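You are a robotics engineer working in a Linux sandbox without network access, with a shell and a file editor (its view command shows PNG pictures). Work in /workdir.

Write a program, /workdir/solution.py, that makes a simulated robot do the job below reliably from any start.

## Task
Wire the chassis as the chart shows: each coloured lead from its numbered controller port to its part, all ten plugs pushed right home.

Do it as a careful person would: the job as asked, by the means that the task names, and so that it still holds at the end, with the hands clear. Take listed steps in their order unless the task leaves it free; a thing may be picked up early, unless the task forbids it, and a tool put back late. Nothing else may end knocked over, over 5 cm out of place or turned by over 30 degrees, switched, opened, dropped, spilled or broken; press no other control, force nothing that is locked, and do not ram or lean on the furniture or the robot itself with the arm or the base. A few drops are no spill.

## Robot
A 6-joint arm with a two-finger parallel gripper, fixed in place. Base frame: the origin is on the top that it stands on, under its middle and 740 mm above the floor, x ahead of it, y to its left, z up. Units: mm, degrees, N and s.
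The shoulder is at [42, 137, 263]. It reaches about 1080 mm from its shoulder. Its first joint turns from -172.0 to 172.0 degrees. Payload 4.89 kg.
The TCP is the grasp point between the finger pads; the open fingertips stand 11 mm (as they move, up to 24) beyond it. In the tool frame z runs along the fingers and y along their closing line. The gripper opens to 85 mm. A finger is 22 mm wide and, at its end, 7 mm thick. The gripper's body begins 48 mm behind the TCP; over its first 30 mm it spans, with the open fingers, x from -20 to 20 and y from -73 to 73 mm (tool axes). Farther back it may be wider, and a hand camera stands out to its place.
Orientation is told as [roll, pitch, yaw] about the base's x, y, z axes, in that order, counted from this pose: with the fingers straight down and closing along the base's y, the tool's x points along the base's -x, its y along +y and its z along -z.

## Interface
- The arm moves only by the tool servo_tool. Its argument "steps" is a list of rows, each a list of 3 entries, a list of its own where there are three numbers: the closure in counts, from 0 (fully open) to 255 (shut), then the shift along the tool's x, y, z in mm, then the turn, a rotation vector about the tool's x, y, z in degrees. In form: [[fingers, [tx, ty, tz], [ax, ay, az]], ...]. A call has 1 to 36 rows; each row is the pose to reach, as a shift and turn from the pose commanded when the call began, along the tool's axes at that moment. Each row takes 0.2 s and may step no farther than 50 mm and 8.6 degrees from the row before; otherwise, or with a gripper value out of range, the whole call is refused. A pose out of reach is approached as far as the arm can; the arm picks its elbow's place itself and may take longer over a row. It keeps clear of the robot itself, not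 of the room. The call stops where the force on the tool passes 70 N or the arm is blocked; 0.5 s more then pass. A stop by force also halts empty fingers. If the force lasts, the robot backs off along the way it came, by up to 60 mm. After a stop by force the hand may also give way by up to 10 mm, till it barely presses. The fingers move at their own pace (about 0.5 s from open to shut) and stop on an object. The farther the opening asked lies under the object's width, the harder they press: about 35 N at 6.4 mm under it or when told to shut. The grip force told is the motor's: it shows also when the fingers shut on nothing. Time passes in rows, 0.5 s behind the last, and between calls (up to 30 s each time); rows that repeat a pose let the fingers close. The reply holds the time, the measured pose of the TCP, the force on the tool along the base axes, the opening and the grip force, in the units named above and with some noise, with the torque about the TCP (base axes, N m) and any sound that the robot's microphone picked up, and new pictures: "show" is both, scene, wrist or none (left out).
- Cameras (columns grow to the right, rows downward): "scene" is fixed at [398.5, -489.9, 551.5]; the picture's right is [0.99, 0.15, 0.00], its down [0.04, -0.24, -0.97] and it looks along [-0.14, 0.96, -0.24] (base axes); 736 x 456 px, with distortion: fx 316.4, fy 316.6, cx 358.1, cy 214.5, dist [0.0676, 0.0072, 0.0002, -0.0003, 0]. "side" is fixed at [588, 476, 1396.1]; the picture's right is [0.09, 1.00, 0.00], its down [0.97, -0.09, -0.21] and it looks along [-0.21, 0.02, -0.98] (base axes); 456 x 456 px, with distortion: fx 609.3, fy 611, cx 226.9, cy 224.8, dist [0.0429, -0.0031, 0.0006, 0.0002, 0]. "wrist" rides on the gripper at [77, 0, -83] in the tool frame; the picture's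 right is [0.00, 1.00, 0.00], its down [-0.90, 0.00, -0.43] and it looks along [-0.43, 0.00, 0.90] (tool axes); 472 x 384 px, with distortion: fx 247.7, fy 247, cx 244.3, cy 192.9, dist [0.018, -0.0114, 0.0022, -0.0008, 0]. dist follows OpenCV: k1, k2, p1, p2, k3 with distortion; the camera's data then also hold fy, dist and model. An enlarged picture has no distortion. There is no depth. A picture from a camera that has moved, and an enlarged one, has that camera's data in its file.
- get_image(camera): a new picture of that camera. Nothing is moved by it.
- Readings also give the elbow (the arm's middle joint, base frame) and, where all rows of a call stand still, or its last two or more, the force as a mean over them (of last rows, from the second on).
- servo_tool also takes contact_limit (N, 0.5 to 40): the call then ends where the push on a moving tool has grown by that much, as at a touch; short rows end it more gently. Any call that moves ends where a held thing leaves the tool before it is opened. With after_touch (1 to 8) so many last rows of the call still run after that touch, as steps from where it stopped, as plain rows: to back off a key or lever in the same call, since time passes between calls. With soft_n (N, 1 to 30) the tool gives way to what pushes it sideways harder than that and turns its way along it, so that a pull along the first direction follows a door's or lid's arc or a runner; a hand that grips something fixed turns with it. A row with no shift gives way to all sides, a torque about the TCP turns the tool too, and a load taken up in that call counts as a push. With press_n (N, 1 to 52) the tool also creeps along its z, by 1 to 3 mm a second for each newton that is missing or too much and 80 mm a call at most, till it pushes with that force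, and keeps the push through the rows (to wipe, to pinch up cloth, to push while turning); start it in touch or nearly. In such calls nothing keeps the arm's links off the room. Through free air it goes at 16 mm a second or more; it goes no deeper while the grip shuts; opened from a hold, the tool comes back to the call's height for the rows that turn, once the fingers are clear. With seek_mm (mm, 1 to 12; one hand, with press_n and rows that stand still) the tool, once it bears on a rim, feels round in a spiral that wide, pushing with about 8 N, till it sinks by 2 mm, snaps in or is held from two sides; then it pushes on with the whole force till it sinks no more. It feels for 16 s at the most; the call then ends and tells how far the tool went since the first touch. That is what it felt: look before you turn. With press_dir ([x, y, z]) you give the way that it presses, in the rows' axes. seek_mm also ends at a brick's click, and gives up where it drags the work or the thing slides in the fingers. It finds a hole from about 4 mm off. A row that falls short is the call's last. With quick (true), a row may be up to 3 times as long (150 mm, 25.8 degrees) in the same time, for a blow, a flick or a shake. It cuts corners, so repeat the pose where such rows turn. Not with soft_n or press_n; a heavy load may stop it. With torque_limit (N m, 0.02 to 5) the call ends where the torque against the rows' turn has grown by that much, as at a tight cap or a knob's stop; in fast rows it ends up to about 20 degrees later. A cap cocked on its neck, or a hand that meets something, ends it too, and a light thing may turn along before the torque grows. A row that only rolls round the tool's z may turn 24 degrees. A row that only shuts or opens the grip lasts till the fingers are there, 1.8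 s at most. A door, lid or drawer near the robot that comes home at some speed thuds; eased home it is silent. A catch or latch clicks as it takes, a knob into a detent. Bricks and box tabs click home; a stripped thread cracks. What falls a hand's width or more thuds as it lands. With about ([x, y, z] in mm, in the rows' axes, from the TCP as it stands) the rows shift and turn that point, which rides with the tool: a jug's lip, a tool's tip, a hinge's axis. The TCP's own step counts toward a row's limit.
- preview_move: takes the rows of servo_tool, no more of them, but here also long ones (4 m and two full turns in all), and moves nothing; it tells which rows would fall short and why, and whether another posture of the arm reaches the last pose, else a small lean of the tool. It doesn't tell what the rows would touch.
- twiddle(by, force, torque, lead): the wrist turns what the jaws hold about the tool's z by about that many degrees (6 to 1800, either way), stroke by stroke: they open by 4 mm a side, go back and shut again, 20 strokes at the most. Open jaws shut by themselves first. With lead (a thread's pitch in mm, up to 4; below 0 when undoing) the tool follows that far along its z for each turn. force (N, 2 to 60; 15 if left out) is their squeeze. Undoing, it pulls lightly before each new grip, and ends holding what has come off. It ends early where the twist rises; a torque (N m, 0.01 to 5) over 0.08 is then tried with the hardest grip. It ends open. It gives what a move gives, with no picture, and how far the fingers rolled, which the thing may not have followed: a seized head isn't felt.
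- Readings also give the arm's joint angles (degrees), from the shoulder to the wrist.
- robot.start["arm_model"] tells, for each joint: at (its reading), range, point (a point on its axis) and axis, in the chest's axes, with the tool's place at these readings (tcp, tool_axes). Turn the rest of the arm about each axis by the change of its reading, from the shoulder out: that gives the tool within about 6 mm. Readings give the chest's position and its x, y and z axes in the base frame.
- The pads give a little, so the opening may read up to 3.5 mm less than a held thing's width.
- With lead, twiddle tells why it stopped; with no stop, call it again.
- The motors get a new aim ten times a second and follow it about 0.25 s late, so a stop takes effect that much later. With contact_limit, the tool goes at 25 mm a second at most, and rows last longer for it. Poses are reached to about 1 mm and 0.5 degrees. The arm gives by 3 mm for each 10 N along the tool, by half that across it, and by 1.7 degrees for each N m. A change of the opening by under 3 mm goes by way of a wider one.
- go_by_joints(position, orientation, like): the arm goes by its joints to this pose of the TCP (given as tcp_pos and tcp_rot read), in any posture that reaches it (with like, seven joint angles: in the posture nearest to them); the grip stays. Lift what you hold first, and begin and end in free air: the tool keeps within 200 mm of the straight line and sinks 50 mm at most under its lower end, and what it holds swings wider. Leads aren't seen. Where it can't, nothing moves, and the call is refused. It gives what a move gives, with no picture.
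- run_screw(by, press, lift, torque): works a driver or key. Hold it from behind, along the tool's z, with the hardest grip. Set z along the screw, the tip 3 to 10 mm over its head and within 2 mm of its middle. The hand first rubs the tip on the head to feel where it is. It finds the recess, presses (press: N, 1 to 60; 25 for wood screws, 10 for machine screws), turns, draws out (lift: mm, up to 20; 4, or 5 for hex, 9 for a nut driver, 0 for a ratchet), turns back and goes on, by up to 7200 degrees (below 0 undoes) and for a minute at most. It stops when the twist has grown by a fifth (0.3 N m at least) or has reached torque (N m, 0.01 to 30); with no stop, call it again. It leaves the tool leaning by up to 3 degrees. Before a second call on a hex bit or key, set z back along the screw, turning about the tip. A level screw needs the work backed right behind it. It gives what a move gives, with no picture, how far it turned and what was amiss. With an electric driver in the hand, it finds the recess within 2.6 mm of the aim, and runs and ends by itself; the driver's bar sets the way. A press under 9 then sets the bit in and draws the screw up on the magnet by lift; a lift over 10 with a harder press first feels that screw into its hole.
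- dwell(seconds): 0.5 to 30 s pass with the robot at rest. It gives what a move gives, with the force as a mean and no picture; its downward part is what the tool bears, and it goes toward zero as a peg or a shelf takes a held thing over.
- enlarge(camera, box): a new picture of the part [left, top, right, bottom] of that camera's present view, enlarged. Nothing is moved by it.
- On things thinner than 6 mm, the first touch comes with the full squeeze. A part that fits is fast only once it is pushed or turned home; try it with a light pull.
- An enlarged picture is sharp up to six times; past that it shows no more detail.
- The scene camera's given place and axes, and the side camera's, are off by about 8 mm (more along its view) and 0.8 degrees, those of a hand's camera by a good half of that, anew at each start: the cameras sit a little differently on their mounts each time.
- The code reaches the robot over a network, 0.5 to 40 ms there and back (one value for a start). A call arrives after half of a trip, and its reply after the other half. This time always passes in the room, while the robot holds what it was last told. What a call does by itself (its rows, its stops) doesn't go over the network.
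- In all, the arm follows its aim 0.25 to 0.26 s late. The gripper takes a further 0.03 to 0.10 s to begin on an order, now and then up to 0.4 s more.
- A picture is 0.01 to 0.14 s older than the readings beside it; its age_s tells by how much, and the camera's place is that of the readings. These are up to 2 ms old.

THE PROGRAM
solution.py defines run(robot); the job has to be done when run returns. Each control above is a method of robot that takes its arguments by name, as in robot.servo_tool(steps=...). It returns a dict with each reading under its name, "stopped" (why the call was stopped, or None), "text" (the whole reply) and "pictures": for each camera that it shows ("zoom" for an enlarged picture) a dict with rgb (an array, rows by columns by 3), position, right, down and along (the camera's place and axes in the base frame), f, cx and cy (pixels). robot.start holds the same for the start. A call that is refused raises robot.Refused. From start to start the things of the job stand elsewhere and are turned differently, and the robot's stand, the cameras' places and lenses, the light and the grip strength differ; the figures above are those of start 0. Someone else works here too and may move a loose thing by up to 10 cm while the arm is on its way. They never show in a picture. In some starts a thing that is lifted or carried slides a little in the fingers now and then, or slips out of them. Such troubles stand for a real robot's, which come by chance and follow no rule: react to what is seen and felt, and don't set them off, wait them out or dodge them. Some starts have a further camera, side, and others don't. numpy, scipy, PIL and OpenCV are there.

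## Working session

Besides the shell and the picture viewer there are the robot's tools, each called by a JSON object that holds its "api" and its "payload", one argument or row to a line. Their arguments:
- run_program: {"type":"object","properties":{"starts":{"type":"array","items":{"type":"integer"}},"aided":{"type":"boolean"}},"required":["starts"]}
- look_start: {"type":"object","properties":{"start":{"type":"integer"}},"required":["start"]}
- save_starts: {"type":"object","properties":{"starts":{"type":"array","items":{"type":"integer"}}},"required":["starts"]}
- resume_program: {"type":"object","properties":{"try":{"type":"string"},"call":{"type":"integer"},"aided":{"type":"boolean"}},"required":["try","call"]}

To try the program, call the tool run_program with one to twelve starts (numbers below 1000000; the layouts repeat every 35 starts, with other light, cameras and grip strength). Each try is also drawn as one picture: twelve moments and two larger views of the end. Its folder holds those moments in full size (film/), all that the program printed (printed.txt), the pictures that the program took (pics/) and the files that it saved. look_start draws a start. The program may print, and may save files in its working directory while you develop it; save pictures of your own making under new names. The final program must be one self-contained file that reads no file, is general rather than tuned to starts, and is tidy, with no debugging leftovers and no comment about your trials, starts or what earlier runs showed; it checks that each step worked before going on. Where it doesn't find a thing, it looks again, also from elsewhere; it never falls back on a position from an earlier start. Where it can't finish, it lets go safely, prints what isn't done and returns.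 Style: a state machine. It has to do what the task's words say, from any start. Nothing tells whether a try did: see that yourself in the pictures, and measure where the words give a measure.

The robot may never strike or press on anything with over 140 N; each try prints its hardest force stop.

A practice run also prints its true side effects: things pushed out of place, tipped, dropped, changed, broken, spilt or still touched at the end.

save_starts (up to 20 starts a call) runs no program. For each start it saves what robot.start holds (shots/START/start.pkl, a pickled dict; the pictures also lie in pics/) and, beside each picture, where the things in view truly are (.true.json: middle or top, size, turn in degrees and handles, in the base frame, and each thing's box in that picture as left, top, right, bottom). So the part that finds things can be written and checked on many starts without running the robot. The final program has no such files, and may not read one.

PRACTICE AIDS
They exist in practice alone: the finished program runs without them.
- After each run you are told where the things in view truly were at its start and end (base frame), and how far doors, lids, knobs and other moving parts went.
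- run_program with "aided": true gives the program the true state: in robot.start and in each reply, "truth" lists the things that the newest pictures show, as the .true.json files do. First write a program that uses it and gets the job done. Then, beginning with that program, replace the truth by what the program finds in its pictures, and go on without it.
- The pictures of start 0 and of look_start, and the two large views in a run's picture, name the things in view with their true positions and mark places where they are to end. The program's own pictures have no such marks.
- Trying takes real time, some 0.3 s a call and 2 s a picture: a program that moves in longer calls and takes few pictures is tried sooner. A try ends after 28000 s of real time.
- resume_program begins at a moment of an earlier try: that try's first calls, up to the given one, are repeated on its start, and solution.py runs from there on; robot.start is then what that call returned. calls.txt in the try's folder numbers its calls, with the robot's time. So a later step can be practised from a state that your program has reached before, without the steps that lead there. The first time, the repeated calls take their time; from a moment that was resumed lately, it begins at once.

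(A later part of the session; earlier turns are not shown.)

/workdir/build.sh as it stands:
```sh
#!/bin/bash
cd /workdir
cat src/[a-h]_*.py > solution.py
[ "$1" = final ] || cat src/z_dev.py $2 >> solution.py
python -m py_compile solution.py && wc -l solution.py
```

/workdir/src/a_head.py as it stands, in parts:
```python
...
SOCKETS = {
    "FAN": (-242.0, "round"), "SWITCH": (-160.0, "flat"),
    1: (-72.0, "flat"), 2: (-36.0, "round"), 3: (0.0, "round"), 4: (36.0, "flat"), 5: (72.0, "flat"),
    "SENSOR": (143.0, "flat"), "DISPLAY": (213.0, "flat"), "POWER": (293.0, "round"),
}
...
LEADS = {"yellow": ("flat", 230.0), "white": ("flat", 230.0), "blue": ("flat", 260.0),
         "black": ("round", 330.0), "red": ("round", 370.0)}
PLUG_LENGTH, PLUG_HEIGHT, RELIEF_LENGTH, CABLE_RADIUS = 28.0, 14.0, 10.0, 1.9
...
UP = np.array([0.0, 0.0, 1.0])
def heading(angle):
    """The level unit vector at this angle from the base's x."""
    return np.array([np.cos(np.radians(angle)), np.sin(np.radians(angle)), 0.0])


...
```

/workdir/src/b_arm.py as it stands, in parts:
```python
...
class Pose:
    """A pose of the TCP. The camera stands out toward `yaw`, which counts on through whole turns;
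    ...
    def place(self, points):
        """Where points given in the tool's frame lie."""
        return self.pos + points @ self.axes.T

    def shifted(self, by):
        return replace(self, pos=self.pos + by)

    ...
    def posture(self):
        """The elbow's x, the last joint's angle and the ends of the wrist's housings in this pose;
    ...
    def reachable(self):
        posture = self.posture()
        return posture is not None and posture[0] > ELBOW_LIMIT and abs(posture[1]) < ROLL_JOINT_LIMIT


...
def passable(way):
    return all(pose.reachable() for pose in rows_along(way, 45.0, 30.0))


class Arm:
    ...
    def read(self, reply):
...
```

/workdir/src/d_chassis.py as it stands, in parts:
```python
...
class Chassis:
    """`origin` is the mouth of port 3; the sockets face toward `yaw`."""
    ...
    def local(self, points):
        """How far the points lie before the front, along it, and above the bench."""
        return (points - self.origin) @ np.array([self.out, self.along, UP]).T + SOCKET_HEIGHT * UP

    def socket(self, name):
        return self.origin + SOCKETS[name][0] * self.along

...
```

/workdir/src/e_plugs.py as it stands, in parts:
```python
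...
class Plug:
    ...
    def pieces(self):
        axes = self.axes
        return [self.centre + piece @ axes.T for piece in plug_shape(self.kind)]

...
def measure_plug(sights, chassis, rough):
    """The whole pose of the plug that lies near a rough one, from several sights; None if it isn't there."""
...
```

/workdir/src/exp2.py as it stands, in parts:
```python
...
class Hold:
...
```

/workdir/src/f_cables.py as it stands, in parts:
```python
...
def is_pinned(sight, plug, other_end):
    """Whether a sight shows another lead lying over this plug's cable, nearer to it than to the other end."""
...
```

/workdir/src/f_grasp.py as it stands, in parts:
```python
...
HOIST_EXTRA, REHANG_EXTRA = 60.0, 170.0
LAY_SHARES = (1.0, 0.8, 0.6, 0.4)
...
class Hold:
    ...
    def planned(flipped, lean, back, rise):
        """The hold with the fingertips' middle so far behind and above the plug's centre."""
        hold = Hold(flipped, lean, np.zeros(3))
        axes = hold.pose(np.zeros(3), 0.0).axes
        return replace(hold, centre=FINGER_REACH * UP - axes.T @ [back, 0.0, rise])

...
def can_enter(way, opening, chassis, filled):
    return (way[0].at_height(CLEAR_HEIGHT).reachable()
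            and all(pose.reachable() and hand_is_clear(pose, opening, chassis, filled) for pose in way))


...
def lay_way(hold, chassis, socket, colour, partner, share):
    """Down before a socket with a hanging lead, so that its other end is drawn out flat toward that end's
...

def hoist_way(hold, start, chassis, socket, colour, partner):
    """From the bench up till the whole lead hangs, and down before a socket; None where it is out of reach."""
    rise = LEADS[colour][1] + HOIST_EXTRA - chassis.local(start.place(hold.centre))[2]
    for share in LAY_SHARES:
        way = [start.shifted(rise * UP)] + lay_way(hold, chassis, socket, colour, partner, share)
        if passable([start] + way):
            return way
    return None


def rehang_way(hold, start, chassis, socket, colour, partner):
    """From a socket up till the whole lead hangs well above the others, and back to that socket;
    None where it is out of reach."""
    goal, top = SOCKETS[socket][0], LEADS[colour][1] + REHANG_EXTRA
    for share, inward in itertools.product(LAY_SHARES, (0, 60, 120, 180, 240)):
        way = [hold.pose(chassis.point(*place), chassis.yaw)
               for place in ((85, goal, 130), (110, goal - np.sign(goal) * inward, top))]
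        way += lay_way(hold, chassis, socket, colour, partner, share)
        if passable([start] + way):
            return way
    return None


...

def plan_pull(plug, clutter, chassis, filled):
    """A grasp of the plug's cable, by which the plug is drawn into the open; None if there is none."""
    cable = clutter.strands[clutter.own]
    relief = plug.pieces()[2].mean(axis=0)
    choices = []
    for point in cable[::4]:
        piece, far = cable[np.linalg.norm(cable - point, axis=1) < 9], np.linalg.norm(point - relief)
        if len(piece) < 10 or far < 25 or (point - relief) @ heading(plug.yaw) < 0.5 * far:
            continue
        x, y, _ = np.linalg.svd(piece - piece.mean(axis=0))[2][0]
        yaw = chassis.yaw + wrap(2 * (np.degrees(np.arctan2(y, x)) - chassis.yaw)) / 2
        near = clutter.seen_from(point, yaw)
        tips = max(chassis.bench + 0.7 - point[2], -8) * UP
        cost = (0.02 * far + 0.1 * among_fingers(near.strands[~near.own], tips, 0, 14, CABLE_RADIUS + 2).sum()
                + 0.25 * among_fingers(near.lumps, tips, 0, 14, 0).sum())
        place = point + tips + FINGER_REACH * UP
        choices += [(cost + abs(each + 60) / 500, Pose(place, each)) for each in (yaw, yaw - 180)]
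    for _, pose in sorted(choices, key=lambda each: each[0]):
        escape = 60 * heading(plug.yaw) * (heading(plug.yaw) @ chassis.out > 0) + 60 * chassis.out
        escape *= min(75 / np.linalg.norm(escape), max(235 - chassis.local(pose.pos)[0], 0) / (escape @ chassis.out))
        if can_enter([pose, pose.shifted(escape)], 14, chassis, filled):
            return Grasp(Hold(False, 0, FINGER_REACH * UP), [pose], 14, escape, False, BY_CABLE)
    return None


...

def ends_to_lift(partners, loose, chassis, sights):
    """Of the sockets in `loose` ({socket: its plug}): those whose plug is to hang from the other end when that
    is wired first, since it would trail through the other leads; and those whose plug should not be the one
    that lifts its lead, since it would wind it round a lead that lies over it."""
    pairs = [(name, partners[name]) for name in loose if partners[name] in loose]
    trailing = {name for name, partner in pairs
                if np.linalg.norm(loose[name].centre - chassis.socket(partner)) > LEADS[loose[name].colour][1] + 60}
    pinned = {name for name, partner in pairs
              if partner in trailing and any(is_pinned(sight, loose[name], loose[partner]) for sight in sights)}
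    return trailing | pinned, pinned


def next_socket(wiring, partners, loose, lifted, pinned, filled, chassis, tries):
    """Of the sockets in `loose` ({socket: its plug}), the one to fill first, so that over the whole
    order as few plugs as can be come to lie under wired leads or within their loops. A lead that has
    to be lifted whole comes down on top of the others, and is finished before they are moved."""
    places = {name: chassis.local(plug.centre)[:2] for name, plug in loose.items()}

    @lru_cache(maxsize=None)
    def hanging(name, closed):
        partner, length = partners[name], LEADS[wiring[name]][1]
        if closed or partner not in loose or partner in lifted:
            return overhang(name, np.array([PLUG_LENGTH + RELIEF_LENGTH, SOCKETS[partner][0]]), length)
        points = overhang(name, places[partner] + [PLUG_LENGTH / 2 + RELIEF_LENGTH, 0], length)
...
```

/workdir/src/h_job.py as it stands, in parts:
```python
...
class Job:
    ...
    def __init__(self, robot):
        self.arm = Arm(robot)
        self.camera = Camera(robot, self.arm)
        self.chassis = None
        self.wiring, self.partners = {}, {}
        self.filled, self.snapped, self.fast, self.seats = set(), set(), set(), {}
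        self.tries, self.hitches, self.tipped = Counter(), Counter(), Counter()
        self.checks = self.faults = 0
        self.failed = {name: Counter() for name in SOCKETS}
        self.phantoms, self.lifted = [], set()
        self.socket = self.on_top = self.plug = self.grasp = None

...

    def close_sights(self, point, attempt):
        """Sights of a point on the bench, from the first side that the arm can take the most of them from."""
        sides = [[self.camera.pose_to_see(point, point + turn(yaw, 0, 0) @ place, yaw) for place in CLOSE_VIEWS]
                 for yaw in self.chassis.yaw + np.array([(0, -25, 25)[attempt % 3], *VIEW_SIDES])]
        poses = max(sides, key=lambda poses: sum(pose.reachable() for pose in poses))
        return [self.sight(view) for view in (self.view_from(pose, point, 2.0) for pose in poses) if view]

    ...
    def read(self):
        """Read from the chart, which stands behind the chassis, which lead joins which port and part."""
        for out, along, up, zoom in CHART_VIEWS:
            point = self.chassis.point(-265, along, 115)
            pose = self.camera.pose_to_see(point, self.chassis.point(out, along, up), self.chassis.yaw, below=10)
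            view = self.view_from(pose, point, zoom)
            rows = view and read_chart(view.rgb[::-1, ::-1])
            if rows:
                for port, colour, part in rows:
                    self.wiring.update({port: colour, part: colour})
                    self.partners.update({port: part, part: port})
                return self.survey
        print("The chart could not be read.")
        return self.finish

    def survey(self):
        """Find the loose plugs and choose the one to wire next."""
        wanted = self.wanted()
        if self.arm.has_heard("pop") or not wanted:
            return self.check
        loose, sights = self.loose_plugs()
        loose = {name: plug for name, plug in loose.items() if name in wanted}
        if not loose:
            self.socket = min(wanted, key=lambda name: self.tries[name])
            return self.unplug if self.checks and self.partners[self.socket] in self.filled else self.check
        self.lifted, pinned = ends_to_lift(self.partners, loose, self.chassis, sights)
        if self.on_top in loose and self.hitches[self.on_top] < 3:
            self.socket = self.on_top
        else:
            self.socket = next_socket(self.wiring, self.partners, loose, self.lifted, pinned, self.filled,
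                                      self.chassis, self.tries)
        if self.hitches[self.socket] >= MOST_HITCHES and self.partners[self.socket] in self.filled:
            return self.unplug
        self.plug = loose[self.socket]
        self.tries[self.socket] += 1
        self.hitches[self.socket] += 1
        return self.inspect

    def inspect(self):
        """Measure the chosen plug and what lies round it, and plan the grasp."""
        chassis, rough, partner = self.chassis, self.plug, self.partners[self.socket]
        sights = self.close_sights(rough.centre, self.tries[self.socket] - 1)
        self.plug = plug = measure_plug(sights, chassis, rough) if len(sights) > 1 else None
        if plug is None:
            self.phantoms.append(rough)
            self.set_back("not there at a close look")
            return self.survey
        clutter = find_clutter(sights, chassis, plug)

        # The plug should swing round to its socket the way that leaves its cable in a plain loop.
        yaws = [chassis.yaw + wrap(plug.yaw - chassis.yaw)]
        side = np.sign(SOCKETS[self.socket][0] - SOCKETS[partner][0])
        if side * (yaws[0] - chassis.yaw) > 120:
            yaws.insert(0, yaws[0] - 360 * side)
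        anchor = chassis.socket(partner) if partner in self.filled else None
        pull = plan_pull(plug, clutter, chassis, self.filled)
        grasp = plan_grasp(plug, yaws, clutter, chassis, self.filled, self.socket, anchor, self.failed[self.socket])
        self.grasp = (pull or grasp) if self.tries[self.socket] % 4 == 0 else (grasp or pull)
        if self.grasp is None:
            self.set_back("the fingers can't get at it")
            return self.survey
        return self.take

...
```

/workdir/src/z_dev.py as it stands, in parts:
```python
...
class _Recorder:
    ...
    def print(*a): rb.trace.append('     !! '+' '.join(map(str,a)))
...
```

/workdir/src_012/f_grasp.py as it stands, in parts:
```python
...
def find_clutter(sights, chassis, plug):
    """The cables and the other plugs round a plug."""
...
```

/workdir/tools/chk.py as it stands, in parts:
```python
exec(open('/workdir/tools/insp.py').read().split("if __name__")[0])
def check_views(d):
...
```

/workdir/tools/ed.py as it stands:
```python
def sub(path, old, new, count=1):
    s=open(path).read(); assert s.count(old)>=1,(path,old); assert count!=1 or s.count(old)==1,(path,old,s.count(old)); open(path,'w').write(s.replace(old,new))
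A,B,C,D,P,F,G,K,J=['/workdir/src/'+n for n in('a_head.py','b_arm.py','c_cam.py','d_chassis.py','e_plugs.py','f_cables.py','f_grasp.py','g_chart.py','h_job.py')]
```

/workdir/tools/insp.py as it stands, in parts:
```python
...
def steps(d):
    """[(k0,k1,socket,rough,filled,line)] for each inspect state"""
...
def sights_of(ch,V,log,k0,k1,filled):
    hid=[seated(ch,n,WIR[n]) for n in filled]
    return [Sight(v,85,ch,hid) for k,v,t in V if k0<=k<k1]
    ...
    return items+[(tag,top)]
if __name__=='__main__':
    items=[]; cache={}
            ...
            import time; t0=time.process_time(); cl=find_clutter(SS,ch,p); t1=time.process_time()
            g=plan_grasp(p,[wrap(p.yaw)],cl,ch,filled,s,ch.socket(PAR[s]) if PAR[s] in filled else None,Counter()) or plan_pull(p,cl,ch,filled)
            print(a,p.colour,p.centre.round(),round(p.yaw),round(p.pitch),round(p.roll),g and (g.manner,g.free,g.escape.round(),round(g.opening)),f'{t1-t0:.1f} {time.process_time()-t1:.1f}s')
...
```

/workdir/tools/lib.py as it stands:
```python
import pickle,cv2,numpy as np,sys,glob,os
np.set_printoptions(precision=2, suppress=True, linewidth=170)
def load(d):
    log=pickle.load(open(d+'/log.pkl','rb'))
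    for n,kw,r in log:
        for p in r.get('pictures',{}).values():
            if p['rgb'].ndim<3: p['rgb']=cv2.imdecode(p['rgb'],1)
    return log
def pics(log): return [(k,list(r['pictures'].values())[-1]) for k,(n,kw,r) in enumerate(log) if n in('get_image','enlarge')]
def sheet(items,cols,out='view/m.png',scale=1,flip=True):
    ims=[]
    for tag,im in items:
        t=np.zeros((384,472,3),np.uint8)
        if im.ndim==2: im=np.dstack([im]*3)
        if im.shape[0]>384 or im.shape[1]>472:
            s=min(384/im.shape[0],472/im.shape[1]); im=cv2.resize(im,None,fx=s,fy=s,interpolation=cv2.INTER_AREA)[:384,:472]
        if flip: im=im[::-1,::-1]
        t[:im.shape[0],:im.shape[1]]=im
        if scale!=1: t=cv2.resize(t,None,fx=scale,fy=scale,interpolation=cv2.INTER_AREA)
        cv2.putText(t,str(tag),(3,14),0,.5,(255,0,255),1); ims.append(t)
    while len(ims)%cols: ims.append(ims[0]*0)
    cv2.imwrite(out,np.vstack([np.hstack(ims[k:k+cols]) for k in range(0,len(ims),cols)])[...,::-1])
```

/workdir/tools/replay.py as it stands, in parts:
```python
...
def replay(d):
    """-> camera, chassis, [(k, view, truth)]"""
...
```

```bash
cd /workdir && ls runs/*/log.pkl 2>/dev/null | wc -l; cat > /tmp/z.py <<'E'
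import glob,re
rows=[]
for d in sorted(glob.glob('runs/02[4-9]*')+glob.glob('runs/030*')):
    try: L=open(d+'/trace.txt').read().split('\n')
    except: continue
    tp=0; first=None
    for l in L:
        m=re.match(r'\s*\d+ t=(\d+) (\w+)->',l)
        if not m: continue
        if m[2]=='inspect' and 'take' in l:
            cur=re.search(r'cpu=\d+ (\w+) (\w+) \[(.*?)\] y(\S+) p\S+ r(\S+)',l)
            if cur[2]=='white' and first:
                rows.append((int(d.split('start')[1])%35,)+first+([round(float(x)) for x in cur[3].split()[:2]],cur[4],cur[5])); break
        if m[2]=='carry' and cur[2]=='white' and 'insert' in l: first=(cur[1][:3],[round(float(x)) for x in cur[3].split()[:2]],int(m[1])-tp)
        tp=int(m[1])
print('; '.join(' '.join(map(str,r)).replace(', ',',') for r in sorted(rows)))
E
python /tmp/z.py; sed -n '/ 235 /,/ 300 /p' runs/030_start190/trace.txt | cut -c1-330 | head -24
```

```text
112
0 SEN [336,214] 38 [400,470] 99 -30; 1 4 [351,203] 50 [391,678] -88 0; 1 4 [351,205] 32 [305,276] 82 -35; 1 SEN [322,243] 24 [331,406] 86 98; 1 SEN [324,249] 26 [331,408] 87 -43; 2 SEN [316,245] 36 [395,468] 98 0; 2 SEN [318,245] 37 [398,470] 99 0; 3 SEN [350,236] 37 [397,469] 98 0; 4 SEN [269,180] 28 [376,468] 90 0; 4 SEN [271,180] 28 [375,468] 89 0; 5 SEN [356,251] 36 [397,469] 99 0; 6 SEN [361,221] 37 [400,470] 100 -0; 7 SEN [348,214] 36 [401,470] 99 -34; 8 SEN [389,239] 37 [402,471] 99 2; 9 SEN [276,209] 27 [372,466] 88 -0; 9 SEN [276,210] 27 [371,465] 88 -0; 10 SEN [307,314] 34 [419,441] 102 93; 10 SEN [307,314] 34 [420,443] 100 87; 11 SEN [291,177] 27 [375,467] 89 -39; 12 SEN [283,233] 25 [403,466] 89 -31; 12 SEN [283,233] 26 [401,464] 92 -0; 13 SEN [332,221] 26 [385,469] 93 0; 14 SEN [295,194] 28 [377,467] 90 -0; 15 4 [263,246] 21 [331,366] 69 44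; 15 SEN [263,316] 20 [348,400] 95 -23; 15 SEN [263,316] 22 [347,399] 85 -0; 15 SEN [263,316] 34 [397,463] 97 0; 15 SEN [263,316] 35 [416,452] 105 98; 15 SEN [264,316] 22 [344,399] 89 0; 15 SEN [264,316] 23 [350,408] 86 -32; 16 SEN [285,198] 27 [380,467] 92 -0; 17 4 [359,231] 49 [418,678] -89 -1; 17 4 [360,231] 47 [416,676] -72 -7; 17 SEN [341,301] 34 [402,452] 95 -50; 17 SEN [341,301] 35 [416,447] 105 20; 18 4 [269,162] 23 [345,418] 81 94; 18 4 [269,162] 24 [346,418] 81 95; 18 4 [270,162] 24 [347,423] 95 97; 18 SEN [263,232] 26 [371,466] 88 -0; 18 SEN [263,232] 38 [394,470] 97 0; 19 SEN [360,236] 37 [400,470] 99 -0; 20 SEN [317,212] 25 [382,467] 91 1; 20 SEN [317,212] 27 [381,468] 90 -23; 21 SEN [328,231] 37 [395,468] 98 -0; 22 SEN [369,236] 37 [399,470] 99 -32; 23 SEN [307,197] 27 [381,468] 92 0; 23 SEN [308,197] 27 [383,468] 92 -0; 24 SEN [264,204] 27 [373,468] 87 -33; 25 SEN [374,241] 37 [400,470] 100 1; 26 SEN [358,331] 34 [399,471] 99 0; 27 SEN [314,190] 28 [376,464] 90 0; 28 SEN [261,337] 21 [434,455] 91 -0; 28 SEN [291,328] 34 [383,462] 78 -0; 29 SEN [335,202] 26 [380,468] 91 -1; 30 SEN [295,190] 27 [377,466] 91 -30; 31 SEN [360,243] 37 [398,470] 97 -33; 31 SEN [361,243] 36 [398,469] 98 -0; 32 SEN [353,254] 36 [398,470] 99 0; 33 SEN [334,232] 36 [399,468] 98 0; 34 SEN [369,232] 37 [398,468] 99 -0
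 235 t=498 inspect->take cpu=6 POWER red [299.8 592.2   7.2] y21 p0 r0 true [300.0, 592.0, 7.0] 22 90 | flip=0 roll=0 (15, 1.8, 0, 0) open=21 free=1 esc=0
 241 t=513 take->draw_out cpu=0 w=14.2 [246 4: F  [307.2 596.   30.1]]
 249 t=513 draw_out->carry cpu=0
     !! red plug for POWER: its lead caught on something
 249 t=520 carry->put_down cpu=0 [249 11: F  [331.5 656.4  99. ]]
 251 t=533 put_down->survey cpu=0 [252 13: F  [340.6 640.4  47.4]] [254 4: F  [345.9 642.   66.6]]
 258 t=540 survey->inspect cpu=2 5 blue [302.7 793.6   7.4] y15 p0 r0
 264 t=547 inspect->take cpu=6 5 blue [302.8 793.5   7.4] y16 p0 r0 true [301.0, 793.0, 7.0] 17 90 | flip=0 roll=0 (15, 1.8, 0, 0) open=24 free=1 esc=0
 270 t=562 take->draw_out cpu=0 w=16.8
 277 t=562 draw_out->carry cpu=0
 277 t=580 carry->insert cpu=0
 281 t=593 insert->confirm cpu=0 [281 5: F  [248.2 570.5  70. ]] [282 3: it sank and bears again, or is held from two si snap [235.7 570.1  71.6]] [283 7: F  [235.5 570.   71.8]] [284 4: F  [235.6 570.   71.7]]
     g5=-0.2
 287 t=596 confirm->survey cpu=0
 289 t=596 survey->check cpu=0 5 blue [302.8 793.5   7.4] y16 p0 r0
     gFAN=-0.4
     gSWITCH=-0.2
     g1=-0.2
     g2=None
     g3=0.8
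     g4=0.2
     g5=0.0
     gSENSOR=None
     gDISPLAY=None
```

```bash
cd /workdir && cp -r src src_030 && cat > /tmp/e.py <<'E'
exec(open('tools/ed.py').read())
s=open(G).read(); i=s.index('def hoist_way'); j=s.index('def rehang_way')
s=s[:i]+'''def hoist_way(hold, start, chassis, socket, colour, partner):
    """From the bench up till the whole lead hangs, and down before a socket; None where it is out of reach.
    A lead whose other end has to get past that socket can't just trail, and is lifted on a slant if need be."""
    _, along, up = chassis.local(start.place(hold.centre))
    goal, rise = SOCKETS[socket][0], (LEADS[colour][1] + HOIST_EXTRA - up) * UP
    side = np.sign(SOCKETS[partner][0] - goal)
    for slant, share in itertools.product((0, 80, 160, 240) if side * (goal - along) > 0 else (0,), LAY_SHARES):
        way = [start.shifted(rise + slant * (side * chassis.along + 0.5 * chassis.out))]
        way += lay_way(hold, chassis, socket, colour, partner, share)
        if passable([start] + way):
            return way
    return None


'''+s[j:]
i=s.index('def ends_to_lift'); j=s.index('def next_socket')
s=s[:i]+'''def trailing_ends(partners, loose, chassis):
    """Of the sockets in `loose` ({socket: its plug}), those whose plug would be dragged along the bench
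    if its lead's other end were wired first."""
    return {name for name, plug in loose.items() if partners[name] in loose
            and np.linalg.norm(plug.centre - chassis.socket(partners[name])) > LEADS[plug.colour][1] + 60}


'''+s[j:]
open(G,'w').write(s)
sub(G,'''    to be lifted whole comes down on top of the others, and is finished before they are moved."""''',
'''    to be lifted whole, with the plug in `lifted` hanging, comes down on top of the others, and is finished
    before they are moved. Lifted by a `pinned` plug, it would wind round the lead that lies over it."""''')
sub(J,'''        self.lifted, pinned = ends_to_lift(self.partners, loose, self.chassis, sights)
''','''        trailing = trailing_ends(self.partners, loose, self.chassis)
        self.pinned = {name for name in loose if self.partners[name] in trailing and (
            name in self.pinned or any(is_pinned(sight, loose[name], loose[self.partners[name]]) for sight in sights))}
        self.lifted = trailing | self.pinned
''')
sub(J,'''loose, self.lifted, pinned, self.filled,''','''loose, self.lifted, self.pinned, self.filled,''')
sub(J,'''self.phantoms, self.lifted = [], set()''','''self.phantoms, self.lifted, self.pinned = [], set(), set()''')
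sub(J,'''        self.tries, self.hitches, self.tipped = Counter(), Counter(), Counter()
''','''        self.tries, self.hitches, self.stuck, self.tipped = Counter(), Counter(), Counter(), Counter()
''')
sub(J,'''        pull = plan_pull(plug, clutter, chassis, self.filled)
''','''        pull = plan_pull(plug, clutter, chassis, self.filled, anchor)
''')
sub(J,'''        self.grasp = (pull or grasp) if self.tries[self.socket] % 4 == 0 else (grasp or pull)
''','''        self.stuck[self.socket] += 1
        self.grasp = (pull or grasp) if self.stuck[self.socket] % 4 == 0 else (grasp or pull)
''')
sub(J,'''            return self.survey
        return self.carry if self.plug.kind''','''            return self.survey
        self.stuck[self.socket] = 0
        return self.carry if self.plug.kind''')
sub(G,'''def plan_pull(plug, clutter, chassis, filled):
    """A grasp of the plug's cable, by which the plug is drawn into the open; None if there is none."""''','''def plan_pull(plug, clutter, chassis, filled, anchor):
    """A grasp of the plug's cable, by which the plug is drawn into the open without a tug at `anchor`,
    where its other end is plugged in; None if there is none."""''')
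sub(G,'''        choices += [(cost + abs(each + 60) / 500, Pose(place, each)) for each in (yaw, yaw - 180)]
    for _, pose in sorted(choices, key=lambda each: each[0]):
        escape = 60 * heading(plug.yaw) * (heading(plug.yaw) @ chassis.out > 0) + 60 * chassis.out
        escape *= min(75 / np.linalg.norm(escape), max(235 - chassis.local(pose.pos)[0], 0) / (escape @ chassis.out))
        if can_enter(''','''        reach = LEADS[plug.colour][1] + PLUG_LENGTH - far
        shifts = [shift for shift in outward if chassis.local(point + shift)[0] < 235
                  and (anchor is None or np.linalg.norm(point + shift - anchor) < reach)]
        choices += [(cost + abs(each + 60) / 500 - 0.01 * np.linalg.norm(shift), Pose(place, each), shift)
                    for shift in shifts[:1] for each in (yaw, yaw - 180)]
    for _, pose, escape in sorted(choices, key=lambda each: each[0]):
        if can_enter(''')
sub(G,'''    relief = plug.pieces()[2].mean(axis=0)
    choices = []
''','''    relief = plug.pieces()[2].mean(axis=0)
    away = heading(plug.yaw) * (heading(plug.yaw) @ chassis.out > 0) + chassis.out
    outward = [length * away / np.linalg.norm(away) for length in (75, 60, 45, 30, 15)]
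    choices = []
''')
sub('/workdir/tools/insp.py','plan_pull(p,cl,ch,filled)','plan_pull(p,cl,ch,filled,ch.socket(PAR[s]) if PAR[s] in filled else None)')
E
python /tmp/e.py && ./build.sh && sed -n '/^def plan_pull/,/^# ---/p' src/f_grasp.py; grep -l "by cable" runs/0[23]*/trace.txt | while read f; do d=$(dirname $f); [ -f $d/log.pkl ] && grep "by cable" $f | awk -v d=${d#runs/} '{printf "%s:%s ",d,$1}'; done
```

```text
1803 solution.py
def plan_pull(plug, clutter, chassis, filled, anchor):
    """A grasp of the plug's cable, by which the plug is drawn into the open without a tug at `anchor`,
    where its other end is plugged in; None if there is none."""
    cable = clutter.strands[clutter.own]
    relief = plug.pieces()[2].mean(axis=0)
    away = heading(plug.yaw) * (heading(plug.yaw) @ chassis.out > 0) + chassis.out
    outward = [length * away / np.linalg.norm(away) for length in (75, 60, 45, 30, 15)]
    choices = []
    for point in cable[::4]:
        piece, far = cable[np.linalg.norm(cable - point, axis=1) < 9], np.linalg.norm(point - relief)
        if len(piece) < 10 or far < 25 or (point - relief) @ heading(plug.yaw) < 0.5 * far:
            continue
        x, y, _ = np.linalg.svd(piece - piece.mean(axis=0))[2][0]
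        yaw = chassis.yaw + wrap(2 * (np.degrees(np.arctan2(y, x)) - chassis.yaw)) / 2
        near = clutter.seen_from(point, yaw)
        tips = max(chassis.bench + 0.7 - point[2], -8) * UP
        cost = (0.02 * far + 0.1 * among_fingers(near.strands[~near.own], tips, 0, 14, CABLE_RADIUS + 2).sum()
                + 0.25 * among_fingers(near.lumps, tips, 0, 14, 0).sum())
        place = point + tips + FINGER_REACH * UP
        reach = LEADS[plug.colour][1] + PLUG_LENGTH - far
        shifts = [shift for shift in outward if chassis.local(point + shift)[0] < 235
                  and (anchor is None or np.linalg.norm(point + shift - anchor) < reach)]
        choices += [(cost + abs(each + 60) / 500 - 0.01 * np.linalg.norm(shift), Pose(place, each), shift)
                    for shift in shifts[:1] for each in (yaw, yaw - 180)]
    for _, pose, escape in sorted(choices, key=lambda each: each[0]):
        if can_enter([pose, pose.shifted(escape)], 14, chassis, filled):
            return Grasp(Hold(False, 0, FINGER_REACH * UP), [pose], 14, escape, False, BY_CABLE)
    return None


# ------------------------------------------------------------------ the order of work
025_start124:261 026_start133:93 026_start133:120 027_start915488:95 029_start414698:362 030_start414698:373 
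```

```bash
cd /workdir && cat > /tmp/e.py <<'E'
exec(open('tools/ed.py').read())
sub(J,'''        trailing = trailing_ends(self.partners, loose, self.chassis)
        self.pinned = {name for name in loose if self.partners[name] in trailing and (
            name in self.pinned or any(is_pinned(sight, loose[name], loose[self.partners[name]]) for sight in sights))}
        self.lifted = trailing | self.pinned
''','''        self.note_lifts(loose, sights)
''')
sub(J,'''    def close_sights(''','''    def note_lifts(self, loose, sights):
        """Note which plugs are to hang from their leads' other ends, and which of them lie pinned."""
        trailing = trailing_ends(self.partners, loose, self.chassis)
        leading = {self.partners[name] for name in trailing}
        self.pinned &= leading
        self.pinned |= {name for name in leading for sight in sights
                        if is_pinned(sight, loose[name], loose[self.partners[name]])}
        self.lifted = trailing | self.pinned

    def close_sights(''')
E
python /tmp/e.py && ./build.sh && cat > /tmp/z.py <<'E'
exec(open('/workdir/tools/insp.py').read().split("if __name__")[0])
for a in '025_start124:261 026_start133:93 026_start133:120 027_start915488:95 029_start414698:362 030_start414698:373'.split():
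    d,k=a.split(':'); d='runs/'+d; cam,ch,V,log=replay(d)
    k0,k1,s,rough,filled,line=[x for x in steps(d) if x[0]==int(k)][0]
    SS=sights_of(ch,V,log,k0,k1,filled); p=measure_plug(SS,ch,rough); cl=find_clutter(SS,ch,p)
    g=plan_pull(p,cl,ch,filled,ch.socket(PAR[s]) if PAR[s] in filled else None)
    print(a,s,PAR[s] in filled,p.centre.round(),round(p.yaw),line.split()[-1],g and (g.way[0].pos.round(),g.escape.round()))
h=Hold.planned(False,15,1,-5)
for pos in ([269,162,7],[263,246,7],[283,112,7],[351,205,7]):
    w=hoist_way(h,h.pose(np.array(pos,float),5),ch,4,'white','SENSOR'); print(pos,w and [x.place(h.centre).round() for x in w[:2]])
E
python /tmp/z.py
```

```text
1809 solution.py
025_start124:261 POWER True [245. 495.   7.] 31 esc=75 (array([287., 521.,  25.]), array([72., 20.,  0.]))
026_start133:93 2 True [233. 356.  10.] 49 esc=75 (array([288., 408.,  40.]), array([68., 31.,  0.]))
026_start133:120 2 True [233. 357.   9.] 50 esc=75 (array([285., 409.,  38.]), array([68., 32.,  0.]))
027_start915488:95 2 True [232. 355.  10.] 50 esc=75 (array([287., 409.,  40.]), array([68., 31.,  0.]))
029_start414698:362 SENSOR True [430. 394.   7.] 109 esc=42 None
030_start414698:373 SENSOR True [435. 660.   7.] -108 esc=40 None
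[269, 162, 7] None
[263, 246, 7] [array([303., 326., 290.]), array([365., 734., 290.])]
[283, 112, 7] None
[351, 205, 7] None
```

```bash
cd /workdir && grep -h "inspect->take.* \(4\|SENSOR\) white" runs/030_start414698/trace.txt runs/030_start176/trace.txt runs/030_start179/trace.txt | cut -c1-190 | sed -n '1p;7p;9p'; cat > /tmp/z.py <<'E'
exec(open('/workdir/tools/replay.py').read())
ch=Chassis(np.array([214.5,498,48.]),0.)
for pos,yaw in (([269,162,7],5),([263,246,7],0),([283,112,7],13),([351,205,7],0)):
  for fl in (False,True):
    h=Hold.planned(fl,15,1,-5); st=h.pose(np.array(pos,float),yaw)
    w=hoist_way(h,st,ch,4,'white','SENSOR'); print(pos,fl,st.reachable(),st.posture() and np.round(st.posture()[:2]),w and [x.place(h.centre).round() for x in w[:2]])
E
python /tmp/z.py
```

```text
 269 t=551 inspect->take cpu=4 4 white [269.4 162.3   7. ] y5 p-0 r-1 true [268.0, 162.0, 7.0] 5 90 | flip=1 roll=0 (15, 1.8, 0, 0) open=24 free=1 esc=0
 202 t=398 inspect->take cpu=7 4 white [350.8 203.1   6.7] y58 p-0 r0 true [350.0, 201.0, 7.0] 59 90 | flip=1 roll=0 (15, 1.8, 0, 0) open=24 free=1 esc=0
 272 t=541 inspect->take cpu=6 SENSOR white [268.6 179.6   7.5] y13 p0 r-4 true [267.0, 180.0, 7.0] 13 90 | flip=1 roll=0 (15, 1.8, 0, 0) open=25 free=1 esc=0
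[269, 162, 7] False False [ 167. -178.] None
[269, 162, 7] True True [167.   2.] [array([309., 242., 290.]), array([364., 734., 290.])]
[263, 246, 7] False True [ 147. -160.] [array([303., 326., 290.]), array([364., 734., 290.])]
[263, 246, 7] True True [147.  20.] [array([303., 326., 290.]), array([364., 734., 290.])]
[283, 112, 7] False False [ 185. -194.] None
[283, 112, 7] True True [185. -14.] [array([363., 272., 290.]), array([364., 734., 290.])]
[351, 205, 7] False True [ 197. -170.] [array([351., 205., 290.]), array([364., 734., 290.])]
[351, 205, 7] True True [197.  10.] [array([351., 205., 290.]), array([364., 734., 290.])]
```

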